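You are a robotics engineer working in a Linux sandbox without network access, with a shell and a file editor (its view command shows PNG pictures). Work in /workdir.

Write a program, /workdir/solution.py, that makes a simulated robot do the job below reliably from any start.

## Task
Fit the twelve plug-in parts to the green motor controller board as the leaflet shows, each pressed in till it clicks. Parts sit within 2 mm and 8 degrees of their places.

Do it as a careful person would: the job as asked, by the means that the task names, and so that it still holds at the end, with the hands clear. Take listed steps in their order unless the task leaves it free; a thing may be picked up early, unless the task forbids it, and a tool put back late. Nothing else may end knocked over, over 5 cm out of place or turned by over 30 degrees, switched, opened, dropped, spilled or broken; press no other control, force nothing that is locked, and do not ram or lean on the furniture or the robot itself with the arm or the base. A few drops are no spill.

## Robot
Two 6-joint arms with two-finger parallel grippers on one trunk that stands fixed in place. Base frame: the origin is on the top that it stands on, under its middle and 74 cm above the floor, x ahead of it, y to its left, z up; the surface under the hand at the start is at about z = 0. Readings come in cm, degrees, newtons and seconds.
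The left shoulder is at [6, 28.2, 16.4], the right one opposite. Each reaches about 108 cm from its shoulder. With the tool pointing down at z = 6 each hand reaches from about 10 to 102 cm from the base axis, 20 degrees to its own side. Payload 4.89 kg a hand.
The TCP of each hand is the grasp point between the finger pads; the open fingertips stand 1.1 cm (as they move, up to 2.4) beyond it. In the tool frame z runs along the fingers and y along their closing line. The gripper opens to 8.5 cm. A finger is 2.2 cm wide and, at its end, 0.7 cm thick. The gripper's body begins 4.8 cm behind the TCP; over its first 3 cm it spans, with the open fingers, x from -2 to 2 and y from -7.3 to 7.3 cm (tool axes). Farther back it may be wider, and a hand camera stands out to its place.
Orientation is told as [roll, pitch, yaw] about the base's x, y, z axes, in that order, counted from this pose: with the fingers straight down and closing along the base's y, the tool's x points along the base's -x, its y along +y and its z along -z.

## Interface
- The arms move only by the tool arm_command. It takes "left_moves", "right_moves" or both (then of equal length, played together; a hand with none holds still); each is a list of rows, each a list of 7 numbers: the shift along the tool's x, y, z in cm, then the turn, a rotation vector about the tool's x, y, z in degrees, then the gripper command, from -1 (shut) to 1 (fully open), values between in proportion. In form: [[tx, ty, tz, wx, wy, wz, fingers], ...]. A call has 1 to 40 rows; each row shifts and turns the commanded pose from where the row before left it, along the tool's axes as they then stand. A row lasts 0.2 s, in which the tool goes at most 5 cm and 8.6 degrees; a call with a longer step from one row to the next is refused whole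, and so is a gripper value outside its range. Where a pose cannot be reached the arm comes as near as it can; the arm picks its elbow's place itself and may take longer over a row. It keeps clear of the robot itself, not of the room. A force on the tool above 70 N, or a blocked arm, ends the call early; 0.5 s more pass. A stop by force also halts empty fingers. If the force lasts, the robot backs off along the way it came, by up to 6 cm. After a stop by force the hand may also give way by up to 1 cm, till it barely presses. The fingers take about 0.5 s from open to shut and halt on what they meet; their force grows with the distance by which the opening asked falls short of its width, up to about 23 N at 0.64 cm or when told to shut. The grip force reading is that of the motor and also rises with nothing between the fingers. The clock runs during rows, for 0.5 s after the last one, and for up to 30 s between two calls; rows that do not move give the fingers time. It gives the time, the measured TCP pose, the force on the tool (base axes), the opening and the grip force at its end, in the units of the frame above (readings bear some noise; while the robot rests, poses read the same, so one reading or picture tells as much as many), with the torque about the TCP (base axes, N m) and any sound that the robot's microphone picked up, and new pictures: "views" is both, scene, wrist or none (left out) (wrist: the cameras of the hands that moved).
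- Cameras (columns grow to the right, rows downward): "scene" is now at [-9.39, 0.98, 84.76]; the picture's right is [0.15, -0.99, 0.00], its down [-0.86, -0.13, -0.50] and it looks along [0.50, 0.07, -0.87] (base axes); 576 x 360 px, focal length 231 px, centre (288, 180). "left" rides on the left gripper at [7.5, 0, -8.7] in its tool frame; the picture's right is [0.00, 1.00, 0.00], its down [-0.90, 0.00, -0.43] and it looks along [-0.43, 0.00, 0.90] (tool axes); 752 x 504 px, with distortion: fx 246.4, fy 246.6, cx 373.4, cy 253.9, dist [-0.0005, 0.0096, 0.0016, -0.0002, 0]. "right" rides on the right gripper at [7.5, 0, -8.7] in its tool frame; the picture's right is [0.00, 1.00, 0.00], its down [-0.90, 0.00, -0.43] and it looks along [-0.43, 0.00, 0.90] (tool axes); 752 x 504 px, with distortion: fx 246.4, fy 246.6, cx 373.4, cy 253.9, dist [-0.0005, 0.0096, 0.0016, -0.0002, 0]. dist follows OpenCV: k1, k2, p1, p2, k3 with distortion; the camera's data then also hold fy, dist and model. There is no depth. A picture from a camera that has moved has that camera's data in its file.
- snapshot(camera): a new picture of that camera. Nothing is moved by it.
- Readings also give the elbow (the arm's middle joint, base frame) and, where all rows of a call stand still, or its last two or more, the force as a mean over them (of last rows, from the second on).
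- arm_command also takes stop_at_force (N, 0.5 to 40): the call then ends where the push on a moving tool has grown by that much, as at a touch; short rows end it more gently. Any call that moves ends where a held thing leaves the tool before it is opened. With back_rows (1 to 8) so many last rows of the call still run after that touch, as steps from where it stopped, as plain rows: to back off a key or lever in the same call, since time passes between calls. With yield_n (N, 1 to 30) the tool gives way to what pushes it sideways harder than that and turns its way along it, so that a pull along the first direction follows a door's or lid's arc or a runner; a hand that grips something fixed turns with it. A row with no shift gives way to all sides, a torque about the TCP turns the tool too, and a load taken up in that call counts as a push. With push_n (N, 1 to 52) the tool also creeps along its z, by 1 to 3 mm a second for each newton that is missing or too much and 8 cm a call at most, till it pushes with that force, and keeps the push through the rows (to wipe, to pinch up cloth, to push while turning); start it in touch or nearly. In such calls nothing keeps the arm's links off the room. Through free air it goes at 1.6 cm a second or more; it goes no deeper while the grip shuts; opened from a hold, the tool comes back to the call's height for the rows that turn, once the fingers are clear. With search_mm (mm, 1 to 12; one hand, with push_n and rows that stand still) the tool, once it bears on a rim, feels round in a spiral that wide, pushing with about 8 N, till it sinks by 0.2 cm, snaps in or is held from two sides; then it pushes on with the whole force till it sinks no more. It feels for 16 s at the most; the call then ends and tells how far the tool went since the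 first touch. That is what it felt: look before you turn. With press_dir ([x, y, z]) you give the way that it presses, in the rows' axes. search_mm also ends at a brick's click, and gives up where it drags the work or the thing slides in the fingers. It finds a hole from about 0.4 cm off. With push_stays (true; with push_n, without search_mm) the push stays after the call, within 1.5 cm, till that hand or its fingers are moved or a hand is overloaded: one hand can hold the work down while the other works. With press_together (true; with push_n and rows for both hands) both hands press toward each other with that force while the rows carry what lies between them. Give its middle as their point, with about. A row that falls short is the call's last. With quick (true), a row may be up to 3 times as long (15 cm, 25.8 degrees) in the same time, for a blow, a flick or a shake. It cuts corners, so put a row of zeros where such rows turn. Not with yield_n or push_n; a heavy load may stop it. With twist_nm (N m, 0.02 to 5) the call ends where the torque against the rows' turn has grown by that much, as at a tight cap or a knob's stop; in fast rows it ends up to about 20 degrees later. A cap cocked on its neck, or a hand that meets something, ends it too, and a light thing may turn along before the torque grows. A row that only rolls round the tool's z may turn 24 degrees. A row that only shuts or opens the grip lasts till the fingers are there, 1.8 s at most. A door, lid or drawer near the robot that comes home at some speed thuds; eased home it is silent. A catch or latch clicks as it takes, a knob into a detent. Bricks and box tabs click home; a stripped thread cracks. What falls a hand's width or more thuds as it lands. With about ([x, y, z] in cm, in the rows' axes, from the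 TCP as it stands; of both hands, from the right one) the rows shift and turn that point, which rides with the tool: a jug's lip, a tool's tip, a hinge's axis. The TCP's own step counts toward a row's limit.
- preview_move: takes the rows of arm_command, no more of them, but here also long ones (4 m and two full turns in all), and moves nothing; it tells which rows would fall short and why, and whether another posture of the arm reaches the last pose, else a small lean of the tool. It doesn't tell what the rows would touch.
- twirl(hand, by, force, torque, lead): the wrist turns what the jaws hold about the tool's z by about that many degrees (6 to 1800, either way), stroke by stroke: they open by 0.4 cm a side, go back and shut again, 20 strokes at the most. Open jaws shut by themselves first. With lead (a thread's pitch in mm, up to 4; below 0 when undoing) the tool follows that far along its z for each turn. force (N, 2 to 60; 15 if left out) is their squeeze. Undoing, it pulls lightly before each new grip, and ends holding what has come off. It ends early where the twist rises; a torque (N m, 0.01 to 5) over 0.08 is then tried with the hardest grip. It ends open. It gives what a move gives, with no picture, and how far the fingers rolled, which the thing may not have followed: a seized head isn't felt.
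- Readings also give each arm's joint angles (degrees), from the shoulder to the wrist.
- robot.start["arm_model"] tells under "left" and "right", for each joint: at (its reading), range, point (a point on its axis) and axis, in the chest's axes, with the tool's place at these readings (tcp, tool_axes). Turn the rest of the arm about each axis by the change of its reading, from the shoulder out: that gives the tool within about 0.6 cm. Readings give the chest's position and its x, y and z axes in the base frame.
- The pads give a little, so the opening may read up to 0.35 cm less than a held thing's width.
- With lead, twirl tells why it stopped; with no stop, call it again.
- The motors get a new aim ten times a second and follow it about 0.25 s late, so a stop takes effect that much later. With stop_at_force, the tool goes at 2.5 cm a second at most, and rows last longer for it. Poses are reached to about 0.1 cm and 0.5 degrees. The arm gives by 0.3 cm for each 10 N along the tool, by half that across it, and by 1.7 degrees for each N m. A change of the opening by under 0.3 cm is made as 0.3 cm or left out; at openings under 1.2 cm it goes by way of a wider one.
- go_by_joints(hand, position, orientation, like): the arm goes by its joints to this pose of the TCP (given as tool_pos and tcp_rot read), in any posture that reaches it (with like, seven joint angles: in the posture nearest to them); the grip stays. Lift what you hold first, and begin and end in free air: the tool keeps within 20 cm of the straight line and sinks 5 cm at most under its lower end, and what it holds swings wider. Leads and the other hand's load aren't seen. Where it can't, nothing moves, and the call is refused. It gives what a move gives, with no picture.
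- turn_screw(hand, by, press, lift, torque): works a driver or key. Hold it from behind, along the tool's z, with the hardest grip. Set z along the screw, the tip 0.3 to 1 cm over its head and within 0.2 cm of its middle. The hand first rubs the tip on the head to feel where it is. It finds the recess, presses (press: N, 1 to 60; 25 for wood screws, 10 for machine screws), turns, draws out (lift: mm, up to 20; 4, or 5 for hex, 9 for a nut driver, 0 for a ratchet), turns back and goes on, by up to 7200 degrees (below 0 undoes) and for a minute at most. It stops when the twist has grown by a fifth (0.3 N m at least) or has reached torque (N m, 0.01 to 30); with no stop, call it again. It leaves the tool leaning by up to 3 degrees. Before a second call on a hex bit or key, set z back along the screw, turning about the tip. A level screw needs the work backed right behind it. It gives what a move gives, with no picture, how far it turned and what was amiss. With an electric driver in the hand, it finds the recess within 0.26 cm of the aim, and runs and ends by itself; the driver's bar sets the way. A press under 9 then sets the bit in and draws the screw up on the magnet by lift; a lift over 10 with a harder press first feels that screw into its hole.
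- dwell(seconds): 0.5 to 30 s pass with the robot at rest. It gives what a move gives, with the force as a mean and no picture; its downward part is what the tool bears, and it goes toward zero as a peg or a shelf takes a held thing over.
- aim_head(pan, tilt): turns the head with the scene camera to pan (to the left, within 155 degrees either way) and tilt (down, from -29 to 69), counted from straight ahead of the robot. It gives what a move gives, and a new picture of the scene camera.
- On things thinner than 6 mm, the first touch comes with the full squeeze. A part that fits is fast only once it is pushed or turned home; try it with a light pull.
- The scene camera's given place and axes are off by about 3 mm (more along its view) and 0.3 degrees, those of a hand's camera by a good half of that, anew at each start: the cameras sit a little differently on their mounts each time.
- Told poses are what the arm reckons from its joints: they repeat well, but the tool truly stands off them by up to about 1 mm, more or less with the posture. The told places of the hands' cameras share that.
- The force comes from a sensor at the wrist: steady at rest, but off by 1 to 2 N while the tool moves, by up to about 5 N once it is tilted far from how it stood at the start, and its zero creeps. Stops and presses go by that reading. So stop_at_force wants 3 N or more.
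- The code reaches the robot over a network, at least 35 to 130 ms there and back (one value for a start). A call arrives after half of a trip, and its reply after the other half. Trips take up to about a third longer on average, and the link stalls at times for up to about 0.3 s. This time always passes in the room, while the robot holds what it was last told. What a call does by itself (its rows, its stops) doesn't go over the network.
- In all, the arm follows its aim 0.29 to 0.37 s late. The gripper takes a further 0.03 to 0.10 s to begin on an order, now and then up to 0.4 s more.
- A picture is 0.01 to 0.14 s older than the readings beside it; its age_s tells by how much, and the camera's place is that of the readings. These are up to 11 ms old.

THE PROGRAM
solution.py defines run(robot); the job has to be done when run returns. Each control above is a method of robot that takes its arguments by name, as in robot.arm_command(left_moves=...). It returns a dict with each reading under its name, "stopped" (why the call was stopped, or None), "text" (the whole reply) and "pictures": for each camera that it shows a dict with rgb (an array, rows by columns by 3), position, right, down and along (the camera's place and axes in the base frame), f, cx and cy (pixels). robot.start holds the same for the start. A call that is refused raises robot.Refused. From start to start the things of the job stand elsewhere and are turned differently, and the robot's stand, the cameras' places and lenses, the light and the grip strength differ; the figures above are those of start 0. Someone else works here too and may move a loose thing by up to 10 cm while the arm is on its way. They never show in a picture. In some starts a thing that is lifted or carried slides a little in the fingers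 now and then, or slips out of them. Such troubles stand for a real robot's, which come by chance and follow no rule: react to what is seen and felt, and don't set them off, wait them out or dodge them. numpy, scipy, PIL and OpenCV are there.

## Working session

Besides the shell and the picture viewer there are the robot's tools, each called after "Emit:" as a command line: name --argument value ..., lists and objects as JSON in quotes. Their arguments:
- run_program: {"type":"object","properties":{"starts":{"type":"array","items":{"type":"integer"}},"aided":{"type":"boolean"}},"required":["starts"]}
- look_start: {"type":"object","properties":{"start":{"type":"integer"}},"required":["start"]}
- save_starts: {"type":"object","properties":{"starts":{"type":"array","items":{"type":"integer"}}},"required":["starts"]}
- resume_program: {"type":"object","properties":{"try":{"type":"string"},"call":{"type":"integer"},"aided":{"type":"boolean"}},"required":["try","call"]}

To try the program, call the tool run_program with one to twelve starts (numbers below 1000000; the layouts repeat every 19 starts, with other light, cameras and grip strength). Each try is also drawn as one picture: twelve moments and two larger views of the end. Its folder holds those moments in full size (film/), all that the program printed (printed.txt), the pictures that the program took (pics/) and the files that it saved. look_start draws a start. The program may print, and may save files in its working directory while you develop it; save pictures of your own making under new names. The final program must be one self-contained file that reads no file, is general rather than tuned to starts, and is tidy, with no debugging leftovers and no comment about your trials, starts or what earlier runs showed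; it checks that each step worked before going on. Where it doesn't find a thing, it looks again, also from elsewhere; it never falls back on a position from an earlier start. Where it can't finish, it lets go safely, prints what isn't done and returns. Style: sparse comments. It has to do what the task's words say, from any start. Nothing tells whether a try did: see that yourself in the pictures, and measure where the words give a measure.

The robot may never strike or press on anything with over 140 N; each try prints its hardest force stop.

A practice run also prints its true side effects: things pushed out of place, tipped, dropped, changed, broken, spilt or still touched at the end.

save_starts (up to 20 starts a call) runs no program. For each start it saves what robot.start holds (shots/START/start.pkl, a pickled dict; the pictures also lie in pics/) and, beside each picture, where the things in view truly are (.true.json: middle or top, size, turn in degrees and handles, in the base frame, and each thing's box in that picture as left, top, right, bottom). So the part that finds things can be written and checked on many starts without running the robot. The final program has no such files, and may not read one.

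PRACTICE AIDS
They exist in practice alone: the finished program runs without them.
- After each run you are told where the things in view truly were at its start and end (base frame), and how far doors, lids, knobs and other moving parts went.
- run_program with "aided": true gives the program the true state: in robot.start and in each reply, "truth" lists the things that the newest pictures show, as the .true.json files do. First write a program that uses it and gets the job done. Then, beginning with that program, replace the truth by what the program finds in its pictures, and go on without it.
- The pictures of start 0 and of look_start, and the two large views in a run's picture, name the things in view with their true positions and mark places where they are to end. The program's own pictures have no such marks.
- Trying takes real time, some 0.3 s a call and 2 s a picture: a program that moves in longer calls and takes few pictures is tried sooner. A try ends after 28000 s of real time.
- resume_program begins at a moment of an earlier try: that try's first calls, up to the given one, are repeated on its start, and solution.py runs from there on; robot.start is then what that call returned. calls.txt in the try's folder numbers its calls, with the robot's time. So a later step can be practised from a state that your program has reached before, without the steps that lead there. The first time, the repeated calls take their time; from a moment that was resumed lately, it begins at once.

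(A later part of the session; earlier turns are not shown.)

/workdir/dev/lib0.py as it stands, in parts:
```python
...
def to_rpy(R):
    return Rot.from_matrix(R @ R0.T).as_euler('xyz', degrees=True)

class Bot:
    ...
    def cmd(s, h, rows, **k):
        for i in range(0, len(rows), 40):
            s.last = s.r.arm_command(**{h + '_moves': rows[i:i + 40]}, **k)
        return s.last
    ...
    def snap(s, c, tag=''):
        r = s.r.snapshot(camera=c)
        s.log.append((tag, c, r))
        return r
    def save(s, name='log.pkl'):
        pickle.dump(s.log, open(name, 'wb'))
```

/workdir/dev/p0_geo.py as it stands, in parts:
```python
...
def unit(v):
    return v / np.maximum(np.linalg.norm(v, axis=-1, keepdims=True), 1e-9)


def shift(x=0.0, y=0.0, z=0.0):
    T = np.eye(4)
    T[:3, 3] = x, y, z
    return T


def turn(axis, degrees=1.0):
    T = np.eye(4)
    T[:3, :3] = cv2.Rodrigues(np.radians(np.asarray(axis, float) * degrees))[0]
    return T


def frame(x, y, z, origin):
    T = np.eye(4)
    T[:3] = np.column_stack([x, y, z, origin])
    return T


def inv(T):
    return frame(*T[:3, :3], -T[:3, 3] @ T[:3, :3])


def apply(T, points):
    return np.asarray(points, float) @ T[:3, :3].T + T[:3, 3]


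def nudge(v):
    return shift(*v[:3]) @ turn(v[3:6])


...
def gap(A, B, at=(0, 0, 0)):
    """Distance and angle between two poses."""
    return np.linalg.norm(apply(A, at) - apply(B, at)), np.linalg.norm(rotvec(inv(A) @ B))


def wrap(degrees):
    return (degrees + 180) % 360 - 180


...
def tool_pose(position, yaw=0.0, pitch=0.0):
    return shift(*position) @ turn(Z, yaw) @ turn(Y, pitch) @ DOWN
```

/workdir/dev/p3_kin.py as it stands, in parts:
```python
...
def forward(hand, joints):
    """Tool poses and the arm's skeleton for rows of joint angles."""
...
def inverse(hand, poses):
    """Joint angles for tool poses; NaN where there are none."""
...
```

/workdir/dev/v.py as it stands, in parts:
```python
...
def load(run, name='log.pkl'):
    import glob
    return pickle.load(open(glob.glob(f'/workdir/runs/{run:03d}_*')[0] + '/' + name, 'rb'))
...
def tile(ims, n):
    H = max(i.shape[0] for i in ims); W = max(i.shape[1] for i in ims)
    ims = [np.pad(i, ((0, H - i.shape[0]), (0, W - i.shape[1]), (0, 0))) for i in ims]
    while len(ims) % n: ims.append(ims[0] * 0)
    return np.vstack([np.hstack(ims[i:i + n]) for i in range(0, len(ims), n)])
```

```bash
cd /workdir/dev; cat > p1_shape.py <<'EOF'
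# ---------------------------------------------------------------- solid models


def block(width, depth, low, high, paint, x=0.0, y=0.0, cut=0.0):
    """An upright prism; cut takes off its two rear corners."""
    w, d = width / 2, depth / 2
    rear = [(w, d - cut), (w - cut, d), (cut - w, d), (-w, d - cut)] if cut else [(w, d), (-w, d)]
    return np.array([(-w, -d), (w, -d)] + rear) + (x, y), low, high, paint


def disc(diameter, low, high, paint, x=0.0, y=0.0, sides=8):
    a = np.arange(sides) * 2 * np.pi / sides
    return np.column_stack([np.cos(a), np.sin(a)]) * diameter / 2 + (x, y), low, high, paint


class Shape:
    """A union of convex prisms with points along their edges."""

    def __init__(self, solids, spacing=0.12):
        self.paints = [s[3] for s in solids]
        self.planes, corners, edges = [], [], []
        for index, (outline, low, high, _) in enumerate(solids):
            a = np.column_stack([outline, np.zeros(len(outline))])
            b = np.roll(a, -1, 0)
            normals = np.cross(unit(b - a), Z)
            self.planes.append((np.vstack([normals, Z, -Z]), np.r_[(normals * a).sum(1), high, -low]))
            corners += [a + low * Z, a + high * Z]
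            for p, q, n, before in zip(a, b, normals, np.roll(normals, 1, 0)):
                for start, end, m in ((p + high * Z, q + high * Z, Z), (p + low * Z, q + low * Z, -Z),
                                      (p + low * Z, p + high * Z, before)):
                    count = round(np.linalg.norm(end - start) / spacing)
                    edges += [np.r_[start + (end - start) * (i + 0.5) / count, unit(end - start), n, m, index]
                              for i in range(count)]
        edges = np.array(edges)
        self.points, self.tangents, self.face_a, self.face_b = (edges[:, i:i + 3] for i in (0, 3, 6, 9))
        self.owner = edges[:, 12].astype(int)
        self.corners = np.vstack(corners)
        self.low, self.high = self.corners.min(0), self.corners.max(0)
        self.size, self.middle = self.high - self.low, (self.high + self.low) / 2

    def cast(self, origin, rays):
        """For each ray, how far along it the first solid lies, and which (-1 for none)."""
        depth, which = np.full(len(rays), np.inf), np.full(len(rays), -1)
        for index, (normals, offsets) in enumerate(self.planes):
            slope = normals @ rays.T + 1e-12
            t = (offsets - normals @ origin)[:, None] / slope
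            enter = np.where(slope < 0, t, 0).max(0)
            hit = (enter < np.where(slope > 0, t, np.inf).min(0)) & (enter < depth)
            depth[hit], which[hit] = enter[hit], index
        return depth, which

    def visible_edges(self, eye):
        rays = self.points - eye
        a, b = (rays * self.face_a).sum(1) < 0, (rays * self.face_b).sum(1) < 0
        sharp = (self.face_a * self.face_b).sum(1) < 0.8
        seen = np.flatnonzero((a != b) | (a & sharp))
        return seen[self.cast(eye, rays[seen])[0] > 0.999]


def finger_reach(opening):
    """How far the fingertips stand beyond the TCP."""
    return math.sqrt(32.5 - (opening / 2 - 0.6) ** 2) - 3.28


def gripper_outline(opening):
    tip = finger_reach(opening)
    pads = [block(2.3, 0.95, tip - 3.8, tip + 0.05, 'hand', y=s * (opening / 2 + 0.5)) for s in (-1, 1)]
    return Shape(pads + [block(4.4, 30, -7.5, tip - 3.2, 'hand')], spacing=3)

EOF
cat > p2_view.py <<'EOF'
# ---------------------------------------------------------------- pictures


class View:
    """One picture, with where its camera and (for a hand camera) the tool stood."""

    def __init__(self, picture, tool=None, opening=0.0, mount=np.eye(4)):
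        self.rgb = picture['rgb'].astype(np.float32)
        self.K = np.array([[picture['f'], 0, picture['cx']], [0, picture.get('fy', picture['f']), picture['cy']],
                           [0, 0, 1.0]])
        self.dist = np.array(picture.get('dist', np.zeros(5)), float)
        told = frame(picture['right'], picture['down'], picture['along'], picture['position'])
        self.camera = told @ mount
        self.tool = tool
        self.gripper = None if tool is None else gripper_outline(opening)

    @property
    def eye(self):
        return self.camera[:3, 3]

    def pixels(self, local):
        x, y = (local[:, :2] / np.maximum(local[:, 2:], 0.5)).T
        k1, k2, p1, p2, k3 = self.dist
        r = x * x + y * y
        s = 1 + r * (k1 + r * (k2 + r * k3))
        bent = np.column_stack([x * s + 2 * p1 * x * y + p2 * (r + 2 * x * x),
                                y * s + p1 * (r + 2 * y * y) + 2 * p2 * x * y])
        return bent * np.diag(self.K)[:2] + self.K[:2, 2]

    def project(self, points):
        return self.pixels(apply(inv(self.camera), np.atleast_2d(points)))

    def rays(self, pixels):
        flat = cv2.undistortPoints(np.asarray(pixels, float).reshape(-1, 1, 2), self.K, self.dist)[:, 0]
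        return np.column_stack([flat, np.ones(len(flat))]) @ self.camera[:3, :3].T

    def on_plane(self, pixels, height):
        rays = self.rays(pixels)
        return self.eye + rays * ((height - self.eye[2]) / np.minimum(rays[:, 2:], -1e-3))

    def sees(self, points, border=3):
        """Which points lie in the picture and are not behind the gripper."""
        points = np.atleast_2d(points)
        u = self.project(points)
        seen = ((u > border) & (u < np.array(self.rgb.shape[1::-1]) - 1 - border)).all(1)
        seen &= (points - self.eye) @ self.camera[:3, 2] > 1
        if self.gripper is not None:
            local = inv(self.tool)
            eye = apply(local, self.eye)
            seen[seen] = self.gripper.cast(eye, apply(local, points[seen]) - eye)[0] > 0.995
        return seen


def sample(image, pixels):
    u = np.asarray(pixels, np.float32)
    return cv2.remap(image, u[..., 0], u[..., 1], cv2.INTER_CUBIC, borderMode=cv2.BORDER_REPLICATE)


EDGE_COLOURS = np.array([[0.25, 0.4, 0.2], [1.0, -1.0, 0.0], [0.35, 0.35, -0.7]], np.float32)


def find_edges(view, shape, local, reach):
    """Seeks the picture's edge across each visible edge point of a shape at the pose local (camera frame)."""
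    index = shape.visible_edges(inv(local)[:3, 3])
    index = index[view.sees(apply(view.camera @ local, shape.points[index]), reach + 2)]
    if not len(index):
        return index, np.zeros((0, 2)), np.zeros((0, 2)), np.zeros(0)
    points = shape.points[index]
    u = view.pixels(apply(local, points))
    along = view.pixels(apply(local, points + 0.01 * shape.tangents[index])) - u
    extent = np.minimum(np.linalg.norm(along, axis=1) * 100 * points.size ** 0 * (local[2, 3] / view.K[0, 0]), 1)
    along = unit(along)
    across = along[:, ::-1] * (1, -1)
    steps = np.arange(-reach - 1, reach + 1.01, 0.5)
    line = u[:, None] + steps[:, None] * across[:, None]
    colours = sum(sample(view.rgb, line + s * along[:, None]) for s in (-1, 0, 1)) @ EDGE_COLOURS.T / 3
    slope = np.linalg.norm(colours[:, 2:] - colours[:, :-2], axis=2)
    inner = slope[:, 1:-1]
    peaks = inner * (inner >= slope[:, :-2]) * (inner >= slope[:, 2:])
    best = (peaks * np.exp(-(steps[2:-2] / reach) ** 2)).argmax(1)
    rows = np.arange(len(u))
    a, b, c = (slope[rows, best + k] for k in range(3))
    offset = steps[best + 2] + 0.5 * np.clip((c - a) / (2 * (2 * b - a - c) + 1e-6), -0.5, 0.5)
    strength = peaks[rows, best] ** 2
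    return index, u + offset[:, None] * across, across, extent * strength / (strength + 7 ** 2)


def fit_edges(shape, views, place, sigma, reaches=(4, 3, 2, 2, 1.5), start=None):
    """Finds the values v (priors sigma) that lay the shape's edges on the pictures'.

    place(v, i) is the shape's pose in the camera frame of view i. Returns v and the share of edges that were met.
    """
    sigma = np.asarray(sigma, float)
    v = np.zeros(len(sigma)) if start is None else np.array(start, float)
    support = 0.0
    for reach in reaches:
        found = [find_edges(view, shape, place(v, i), reach) for i, view in enumerate(views)]
        weight = np.concatenate([f[3] for f in found])
        if len(weight) < 10:
            return v, 0.0

        def misses(values):
            return np.concatenate([((view.pixels(apply(place(values, i), shape.points[f[0]])) - f[1]) * f[2]).sum(1)
                                   for i, (view, f) in enumerate(zip(views, found))])

        r = misses(v)
        J = np.column_stack([(misses(v + 1e-3 * e) - r) / 1e-3 for e in np.eye(len(v))])
        step = np.zeros(len(v))
        for _ in range(5):
            w = weight / (1 + ((r + J @ step) / (0.25 * reach)) ** 2) ** 2
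            step = -np.linalg.solve(J.T @ (J * w[:, None]) + np.diag(sigma ** -2), J.T @ (w * r) + v / sigma ** 2)
        v = v + step
        support = float(np.mean(weight * np.exp(-((r + J @ step) / 0.7) ** 2)))
    return v, support

EOF
sed -i 's/ \* points.size \*\* 0//' p2_view.py
cat > dv.py <<'EOF'
from v import *
import os
for f in ('p0_geo','p1_shape','p2_view'): exec(open(f'/workdir/dev/{f}.py').read())
CAMT=frame([0,1,0],[-0.903,0,-0.4297],[-0.4297,0,0.903],[7.5,0,-8.75])
def mkview(p,opening=8.5,mount=np.eye(4)):
    T=frame(p['right'],p['down'],p['along'],p['position'])
    return View(p,T@inv(CAMT),opening,mount)
def draw(view,shape,pose,half=50,scale=5,gamma=.6,at=None,others=()):
    c=view.project(apply(pose,shape.middle if at is None else at))[0].round()
    im=cv2.getRectSubPix(np.ascontiguousarray(view.rgb[:,:,::-1]),(2*half+1,2*half+1),tuple(c))
    im=cv2.resize(im,None,fx=scale,fy=scale,interpolation=cv2.INTER_CUBIC)
    im=(255*(np.clip(im,0,255)/255.)**gamma).astype(np.uint8)
    for (s,P),col in zip(((shape,pose),*others),[(0,0,255)]+[(0,255,255)]*20):
        i=s.visible_edges(apply(inv(P),view.eye)); W=apply(P,s.points[i]); W=W[view.sees(W)]
        for u in (view.project(W)-c+half+.5)*scale-.5:
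            cv2.circle(im,tuple((u*8).round().astype(int)),7,col,-1,cv2.LINE_AA,3)
    return cv2.rotate(im,cv2.ROTATE_180)
def true_pose(t,shape):
    return shift(*t['centre'])@turn(Z,t['yaw'])@turn(X,t['tilt'])@shift(*-shape.middle)
def fit_dims(make,P,views,place,sigma,reaches=(3,2,2,1.5,1.5,1.5),ps=.1,fixed=()):
    """make(P)->solids; place(v,i,shape)"""
    keys=[k for k in P if k not in fixed]; P=dict(P); P0=dict(P); v=np.zeros(len(sigma)); sigma=np.array(sigma,float)
    for reach in reaches:
        sh=make(P); found=[find_edges(w,sh,place(v,i),reach) for i,w in enumerate(views)]
        wt=np.concatenate([f[3] for f in found])
        def ms(v,s): return np.concatenate([((w.pixels(apply(place(v,i),s.points[f[0]]))-f[1])*f[2]).sum(1) for i,(w,f) in enumerate(zip(views,found))])
        r=ms(v,sh); J=[(ms(v+1e-3*e,sh)-r)/1e-3 for e in np.eye(len(v))]
        for k in keys:
            for eps in (1e-6,-1e-6):
                s=make({**P,k:P[k]+eps})
                if len(s.points)==len(sh.points): J.append((ms(v,s)-r)/eps); break
            else: J.append(r*0)
        J=np.array(J).T; sg=np.r_[sigma,[ps]*len(keys)]; x=np.r_[v,[P[k]-P0[k] for k in keys]]; step=np.zeros(len(x))
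        for _ in range(6):
            w=wt/(1+((r+J@step)/(.25*reach))**2)**2
            H=J.T@(J*w[:,None])+np.diag(sg**-2); step=-np.linalg.solve(H,J.T@(w*r)+x/sg**2)
        v=v+step[:len(v)]
        for k,s in zip(keys,step[len(v):]): P[k]+=s
    sd=np.sqrt(np.diag(np.linalg.inv(H)))[len(v):]
    print('support',np.mean(wt*np.exp(-((r+J@step)/.7)**2)).round(2),' '.join(f'{k}={P[k]:.3f}({s:.2f})' for k,s in zip(keys,sd)))
    return P,v
EOF
cat > bfit.py <<'EOF'
from dv import *
L=load(4); V=[mkview(r['pictures'][c],2.2) for t,c,r in L if t=='board']
L=load(2); V+=[mkview(r['pictures'][c],8.5) for t,c,r in L if t=='board']
P=dict(zb=2.25,W=23,D=15,zt=2.95,zf=2.95,zr=2.95,zm=2.85,ty=5.6,td=1.5,tc=.45,gx=-7.8,gw=3.4,ox=-3,ow=2.65,sx=1.05,sw=1.9,px=5.25,yx=9.05,fy=5.6,fw=1.8,fd=1.6,
 r1=4.67,r2=9.03,ry=.8,rw=2.8,rd=2.1,d1=-9,d2=-5,dy1=1.5,dy2=.15,dw=2.2,dd=.85,dc=.4,pa=-1.25,pb=.53,pw=.8,pla=4.5,plb=3.7,pya=.65,pyb=1.05,ax=-5.55,ay=-3.35,al=6.4,bx=-6.55,by=-5.82,bl=4.4,kx=3.45,ky=-4.8,kw=1.4,kz=2.95,ks=.58,kt=4.4)
def make(p):
    g=type('g',(),p); z=g.zb
    return Shape([block(g.W,g.D,z-.16,z,'pcb'),
      block(g.gw,g.td,z,g.zt,'a',g.gx,g.ty,g.tc),block(g.ow,g.td,z,g.zt,'a',g.ox,g.ty,g.tc),block(g.sw,g.td,z,g.zt,'a',g.sx,g.ty,g.tc),
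      *[block(g.fw,g.fd,z,g.zf,'a',x,g.fy) for x in (g.px,g.yx)],*[block(g.rw,g.rd,z,g.zr,'a',x,g.ry) for x in (g.r1,g.r2)],
      *[block(g.dw,g.dd,z,g.zm,'a',x,y,g.dc) for x in (g.d1,g.d2) for y in (g.dy1,g.dy2)],
      block(g.pw,g.pla,z,g.zm,'a',g.pa,g.pya),block(g.pw,g.plb,z,g.zm,'a',g.pb,g.pyb),block(g.al,g.pw,z,g.zm,'a',g.ax,g.ay),block(g.bl,g.pw,z,g.zm,'a',g.bx,g.by),
      block(g.kw,g.kw,z,g.kz,'a',g.kx,g.ky),disc(g.ks,g.kz,g.kt,'a',g.kx,g.ky,12)],.15)
T0=shift(37.85,-.03,0)@turn(Z,-90); c0=np.r_[.12,.03,.03,.12,.09,-.04]
pose=lambda v:T0@nudge([v[0],v[1],0,0,0,v[2]])
cam=lambda v,i:V[i].camera@nudge(c0+v[3:9])@shift(*v[9+3*i:12+3*i])
P,v=fit_dims(make,P,V,lambda v,i:inv(cam(v,i))@pose(v),[.3,.3,1]+[.15]*3+[.2]*3+[.02]*(3*len(V)))
print(v[:3].round(3),(c0+v[3:9]).round(3),v[9:].reshape(-1,3).std(0))
for i,w in enumerate(V): w.camera=cam(v,i)
sh=make(P)
cv2.imwrite('../pics/a.png',tile([draw(V[i],sh,pose(v),60,4,.5,at) for i,at in ((0,(-6,5,2.5)),(2,(6,5,2.5)),(5,(-7,1,2.5)),(9,(1,0,2.5)),(7,(3,-4,2.5)),(12,(-4,-4,2.5)))],3))
EOF
time python3 bfit.py
```

```text
support 0.65 zb=2.185(0.04) W=23.000(0.01) D=14.995(0.01) zt=2.984(0.04) zf=2.968(0.04) zr=2.977(0.04) zm=2.981(0.04) ty=5.605(0.00) td=1.439(0.00) tc=0.433(0.01) gx=-7.798(0.01) gw=3.388(0.01) ox=-2.999(0.01) ow=2.622(0.01) sx=1.002(0.00) sw=1.852(0.01) px=5.204(0.01) yx=9.004(0.01) fy=5.598(0.01) fw=1.816(0.01) fd=1.561(0.01) r1=4.603(0.00) r2=9.001(0.01) ry=0.802(0.00) rw=2.826(0.01) rd=2.024(0.00) d1=-8.999(0.01) d2=-4.998(0.00) dy1=1.455(0.00) dy2=0.156(0.00) dw=2.221(0.01) dd=0.874(0.00) dc=0.315(0.01) pa=-1.339(0.00) pb=0.458(0.00) pw=0.741(0.00) pla=4.428(0.01) plb=3.627(0.01) pya=0.606(0.01) pyb=1.003(0.01) ax=-5.601(0.01) ay=-3.351(0.00) al=6.421(0.01) bx=-6.561(0.01) by=-5.753(0.00) bl=4.345(0.01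) kx=3.401(0.00) ky=-4.793(0.00) kw=1.407(0.00) kz=2.889(0.04) ks=0.603(0.01) kt=4.366(0.05)
[ 0.029 -0.044 -0.016] [ 0.121 -0.048  0.123  0.005  0.087 -0.046] [0.01247583 0.01376124 0.01289675]
real	0m17.998s
user	0m18.992s
sys	0m0.296s
```

View /workdir/pics/a.png

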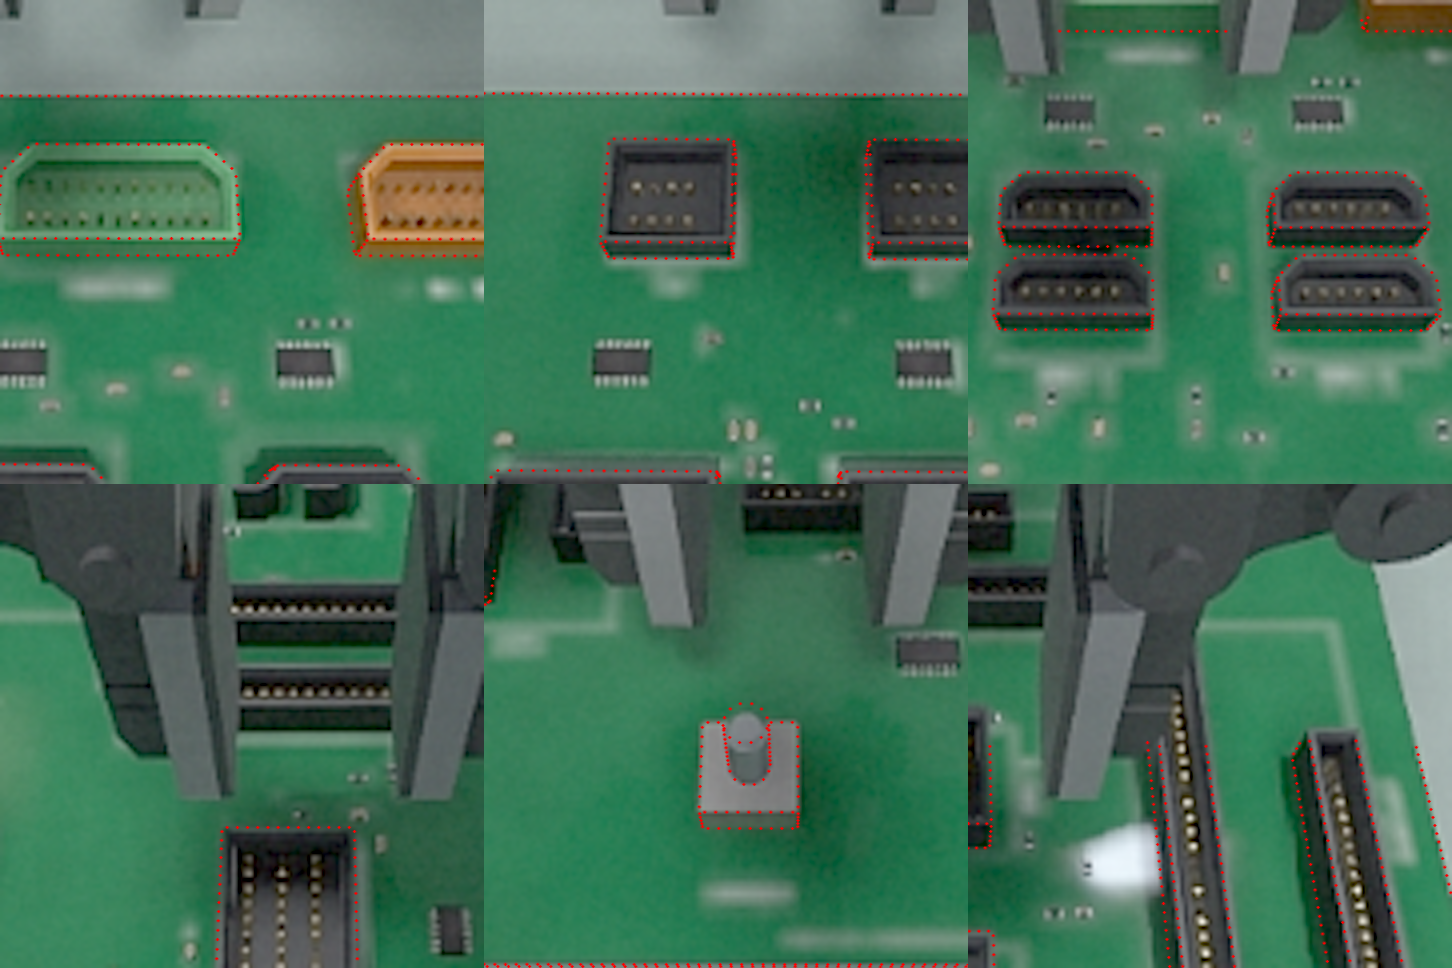

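```bash
cd /workdir/dev; cat > e7.py <<'EOF'
def run(robot):
    b = Bot(robot); h = 'right'
    def T_of(h):
        p, R = b.pose(h); T = np.eye(4); T[:3, :3] = R; T[:3, 3] = p; return T
    def goq(h, q):
        T = forward(h, q)[0][0]
        b.last = robot.go_by_joints(hand=h, position=T[:3, 3].tolist(), orientation=to_rpy(T[:3, :3]).tolist(), like=[q[0], q[1], 0, *q[2:]])
    def go(T):
        q0 = np.delete(b.last[h + '_joint angles'], 2); q1 = inverse(h, T)[0]
        n = int(max(2, abs(q1 - q0).max() / 4))
        P = forward(h, q0 + (q1 - q0) * np.linspace(0, 1, n + 1)[:, None])[0]
        for i in range(n + 1): P[i, 2, 3] = P[0, 2, 3] + (T[2, 3] - P[0, 2, 3]) * i / n
        P[0] = T_of(h); P[-1] = T
        rows = []
        for A, B in zip(P, P[1:]):
            rows += b.rows(h, B[:3, 3], B[:3, :3], start=(A[:3, 3], A[:3, :3]))
        b.cmd(h, rows + [[0] * 6 + [1]] * 2)
        return gap(T_of(h), T)[0] < .5
    goq('left', [-70, -20, 95, 75, 90, 0])
    goq('right', [10, -10, 115, 105, 90, 0])
    parts = {'yellow': (36.0, -30.4, 143), 'proc': (47, -33.9, 17), 'knob': (25.7, -28.1, 109), 'relay': (24.3, -6, 97), 'green': (50.9, 3.6, 44),
             'orange': (44.2, 28.6, -98), 'grey': (20.4, 18.5, -28), 'pink': (26.3, 30.6, -111), 'display': (35.8, 24.9, 78), 'driver': (23.4, 35.5, 108)}
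    for k, (x, y, yaw) in parts.items():
        for a in sorted(wrap(yaw + 25 + a - 50) + 50 for a in (0, 72, 144, 216, 288)):
            if k == 'green' and abs(a) > 70: continue
            d = np.array([math.cos(math.radians(a)), math.sin(math.radians(a)), 0])
            for pitch, z, back in ((-15, 6, -1.5),):
                T = tool_pose(np.array([x, y, z]) + d * back, a, pitch)
                q = inverse(h, T)[0]
                if not (abs(q[5]) < 172 and q[2] < 155): continue
                if go(T): b.snap(h, k)
        go(shift(0, 0, 5) @ T_of(h))
    b.save()
EOF
cat lib0.py p0_geo.py p3_kin.py e7.py > ../solution.py
```

```text
(no output)
```

Emit:
run_program --starts '[0]' --aided true

```text
start 0: the program ran to its end; ended at 257 s after 92 calls; force stops 0; side effects: none; picture: runs/008_start0/film.png
truly, at the start (base frame, cm): green terminal block middle [50.9, 3.6, 0.7], turned 44.0 degrees; orange terminal block middle [44.2, 28.6, 0.7], turned -98.0 degrees; pink fuse middle [26.3, 30.6, 0.7], turned -111.0 degrees; yellow fuse middle [36.0, -30.4, 0.7], turned 143.0 degrees; white relay middle [48.3, 19.9, 1.1], turned -148.0 degrees; white relay middle [24.3, -6.0, 1.1], turned 97.0 degrees; purple motor driver middle [20.2, -22.4, 1.1], turned 134.0 degrees; purple motor driver middle [23.4, 35.5, 1.1], turned 108.0 degrees; blue processor module middle [47.0, -33.9, 0.8], turned 17.0 degrees; red display module middle [35.8, 24.9, 0.9], turned 78.0 degrees; black knob middle [25.7, -28.1, 0.9], turned 109.0 degrees; leaflet middle [64.5, 3.2, 13.3], turned -91.0 degrees
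truly, at the end (base frame, cm): green terminal block middle [50.9, 3.6, 0.7], turned 44.0 degrees; orange terminal block middle [44.2, 28.6, 0.7], turned -98.0 degrees; grey terminal block middle [20.4, 18.5, 0.7], turned -28.0 degrees; pink fuse middle [26.3, 30.6, 0.7], turned -111.0 degrees; white relay middle [48.3, 19.9, 1.1], turned -148.0 degrees; purple motor driver middle [23.4, 35.5, 1.1], turned 108.0 degrees; red display module middle [35.8, 24.9, 0.9], turned 78.0 degrees; leaflet middle [64.5, 3.2, 13.3], turned -91.0 degrees
```

```bash
cd /workdir/dev; cat > pfit.py <<'EOF'
from dv import *
import sys
cR=np.r_[0.121,-0.048,0.123,0.005,0.087,-0.046]
LOG=[(t,r) for run in (3,8) for t,c,r in load(run) if c=='right' and not(run==3 and t=='driver')]
truth={'green': (50.9, 3.6, 44,90), 'yellow': (36.0, -30.4, 143,90), 'relay': (24.3, -6, 97,90), 'driver': (23.4, 35.5, 108,0), 'proc': (47, -33.9, 17,0), 'knob': (25.7, -28.1, 109,0),
             'orange': (44.2, 28.6, -98,90), 'grey': (20.4, 18.5, -28,90), 'pink': (26.3, 30.6, -111,90), 'display': (35.8, 24.9, 78,0)}
def term(g): return [block(g.w,g.d,g.z1,g.h,'a'),block(g.pw,g.pd,0,g.z1,'a',0,g.py,g.pc)]
def fuse(g): return [block(g.w,g.d,g.z1,g.h,'a'),block(g.pw,g.pd,0,g.z1,'a')]
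def relay(g): return [block(g.w,g.d,g.z2,g.h,'a'),block(g.w,g.d,g.z1,g.z2,'a'),block(g.pw,g.pd,0,g.z1,'a')]
def knob(g): return [disc(g.w,0,g.h,'a',sides=24),disc(g.c,g.h,g.h+.01,'a',sides=24)]
def driver(g): return [block(g.w,g.d,g.z1,g.z2,'a'),block(g.sw,g.sd,g.z2,g.h,'a',0,g.sy),block(g.tw,g.td,g.z2,g.th,'a',0,g.ty),*[block(1.8,.45,0,g.z1,'a',0,y) for y in (-.65,.65)]]
def proc(g): return [block(g.w,g.d,g.z1,g.z2,'a'),block(g.sw,g.sd,g.z2,g.h,'a',0,g.sy),block(g.tw,g.td,g.z2,g.th,'a',0,g.ty),block(g.cw,g.cw,g.z2,g.ch,'a',0,g.cy),block(.33,4,0,g.z1,'a',-.9),block(.33,3.2,0,g.z1,'a',.9,.4)]
def disp(g): return [block(g.w,g.d,g.z1,g.z2,'a'),block(g.sw,g.sd,g.z2,g.h,'a',g.sx,g.sy),block(g.lw,g.ld,g.h,g.h+.01,'a',g.lx,g.sy),block(g.tw,g.td,g.z2,g.th,'a',g.tx),block(6,.33,0,g.z1,'a',0,1.2),block(3.95,.33,0,g.z1,'a',-.96,-1.2)]
M={'green':(term,dict(w=3.2,d=1.4,h=2.1,z1=.65,pw=3.,pd=1.05,py=0,pc=.3)),'orange':(term,dict(w=2.44,d=1.4,h=2.1,z1=.65,pw=2.24,pd=1.05,py=0,pc=.3)),'grey':(term,dict(w=1.67,d=1.4,h=2.1,z1=.65,pw=1.47,pd=1.05,py=0,pc=.3)),
'yellow':(fuse,dict(w=1.5,d=1.3,h=2.2,z1=.65,pw=1.4,pd=1.2)),'pink':(fuse,dict(w=1.5,d=1.3,h=2.2,z1=.65,pw=1.4,pd=1.2)),'relay':(relay,dict(w=2.8,d=2.1,h=3.4,z1=.65,z2=.95,pw=2.4,pd=1.65)),'knob':(knob,dict(w=2.2,h=1.8,c=1.95)),
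'driver':(driver,dict(w=2.1,d=2.6,z1=.7,z2=.86,sw=1.7,sd=1.2,sy=0,h=2.1,tw=1.,td=.4,ty=-1.05,th=1.2)),'proc':(proc,dict(w=2.7,d=5,z1=.7,z2=.86,sw=1.8,sd=2.4,sy=.8,h=1.6,tw=.85,td=.75,ty=-2.12,th=1.2,cw=.55,cy=-1,ch=.95)),
'display':(disp,dict(w=7.6,d=3.6,z1=.7,z2=.86,sw=6.8,sd=2.6,sx=0,sy=0,h=1.7,lw=6.1,ld=1.8,lx=0,tw=.4,td=1.8,tx=3.55,th=1.3))}
ims=[]
for k in sys.argv[1:]:
    f,P=M[k]; make=lambda p:Shape(f(type('g',(),p)),.08)
    V=[mkview(r['pictures']['right'],8.5,nudge(cR)) for t,r in LOG if t==k]
    x,y,yaw,tilt=truth[k]; s=make(P)
    T0=true_pose(dict(centre=[x,y,s.size[1 if tilt else 2]/2],yaw=yaw,tilt=tilt),s)
    pose=lambda v:shift(*v[:3])@T0@shift(*s.middle)@turn(T0[2,:3],v[3])@shift(*-s.middle)
    cam=lambda v,i:V[i].camera@shift(*v[4+3*i:7+3*i])
    print(k,len(V),end=' ')
    P,v=fit_dims(make,P,V,lambda v,i:inv(cam(v,i))@pose(v),[.1,.1,.03,1]+[.025]*(3*len(V)),reaches=(4,3,3,2,2,1.5,1.5),ps=.06)
    print('   ',v[:4].round(2))
    for i,w in enumerate(V): w.camera=cam(v,i)
    hf,sc=(75,2) if k=='display' else (50,3) if k in('proc','relay') else (30,5)
    o=[draw(w,make(P),pose(v),hf,sc) for w in V[-5:]]
    ims+=o+[o[0]*0]*(5-len(o))
cv2.imwrite('../pics/a.png',tile(ims,5))
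EOF
python3 pfit.py yellow pink grey relay knob green orange proc driver display | cat; python3 pfit.py green orange proc driver display >/dev/null
```

```text
yellow 7 support 0.52 w=1.503(0.01) d=1.288(0.02) h=2.179(0.01) z1=0.656(0.01) pw=1.407(0.01) pd=1.133(0.02)
    [ 0.03 -0.04  0.01 -0.22]
pink 0 Traceback (most recent call last):
  File "/workdir/dev/pfit.py", line 27, in <module>
    P,v=fit_dims(make,P,V,lambda v,i:inv(cam(v,i))@pose(v),[.1,.1,.03,1]+[.025]*(3*len(V)),reaches=(4,3,3,2,2,1.5,1.5),ps=.06)
        ~~~~~~~~^^^^^^^^^^^^^^^^^^^^^^^^^^^^^^^^^^^^^^^^^^^^^^^^^^^^^^^^^^^^^^^^^^^^^^^^^^^^^^^^^^^^^^^^^^^^^^^^^^^^^^^^^^^^^^
  File "/workdir/dev/dv.py", line 25, in fit_dims
    wt=np.concatenate([f[3] for f in found])
ValueError: need at least one array to concatenate
Traceback (most recent call last):
  File "/workdir/dev/pfit.py", line 27, in <module>
    P,v=fit_dims(make,P,V,lambda v,i:inv(cam(v,i))@pose(v),[.1,.1,.03,1]+[.025]*(3*len(V)),reaches=(4,3,3,2,2,1.5,1.5),ps=.06)
        ~~~~~~~~^^^^^^^^^^^^^^^^^^^^^^^^^^^^^^^^^^^^^^^^^^^^^^^^^^^^^^^^^^^^^^^^^^^^^^^^^^^^^^^^^^^^^^^^^^^^^^^^^^^^^^^^^^^^^^
  File "/workdir/dev/dv.py", line 25, in fit_dims
    wt=np.concatenate([f[3] for f in found])
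ValueError: need at least one array to concatenate
```

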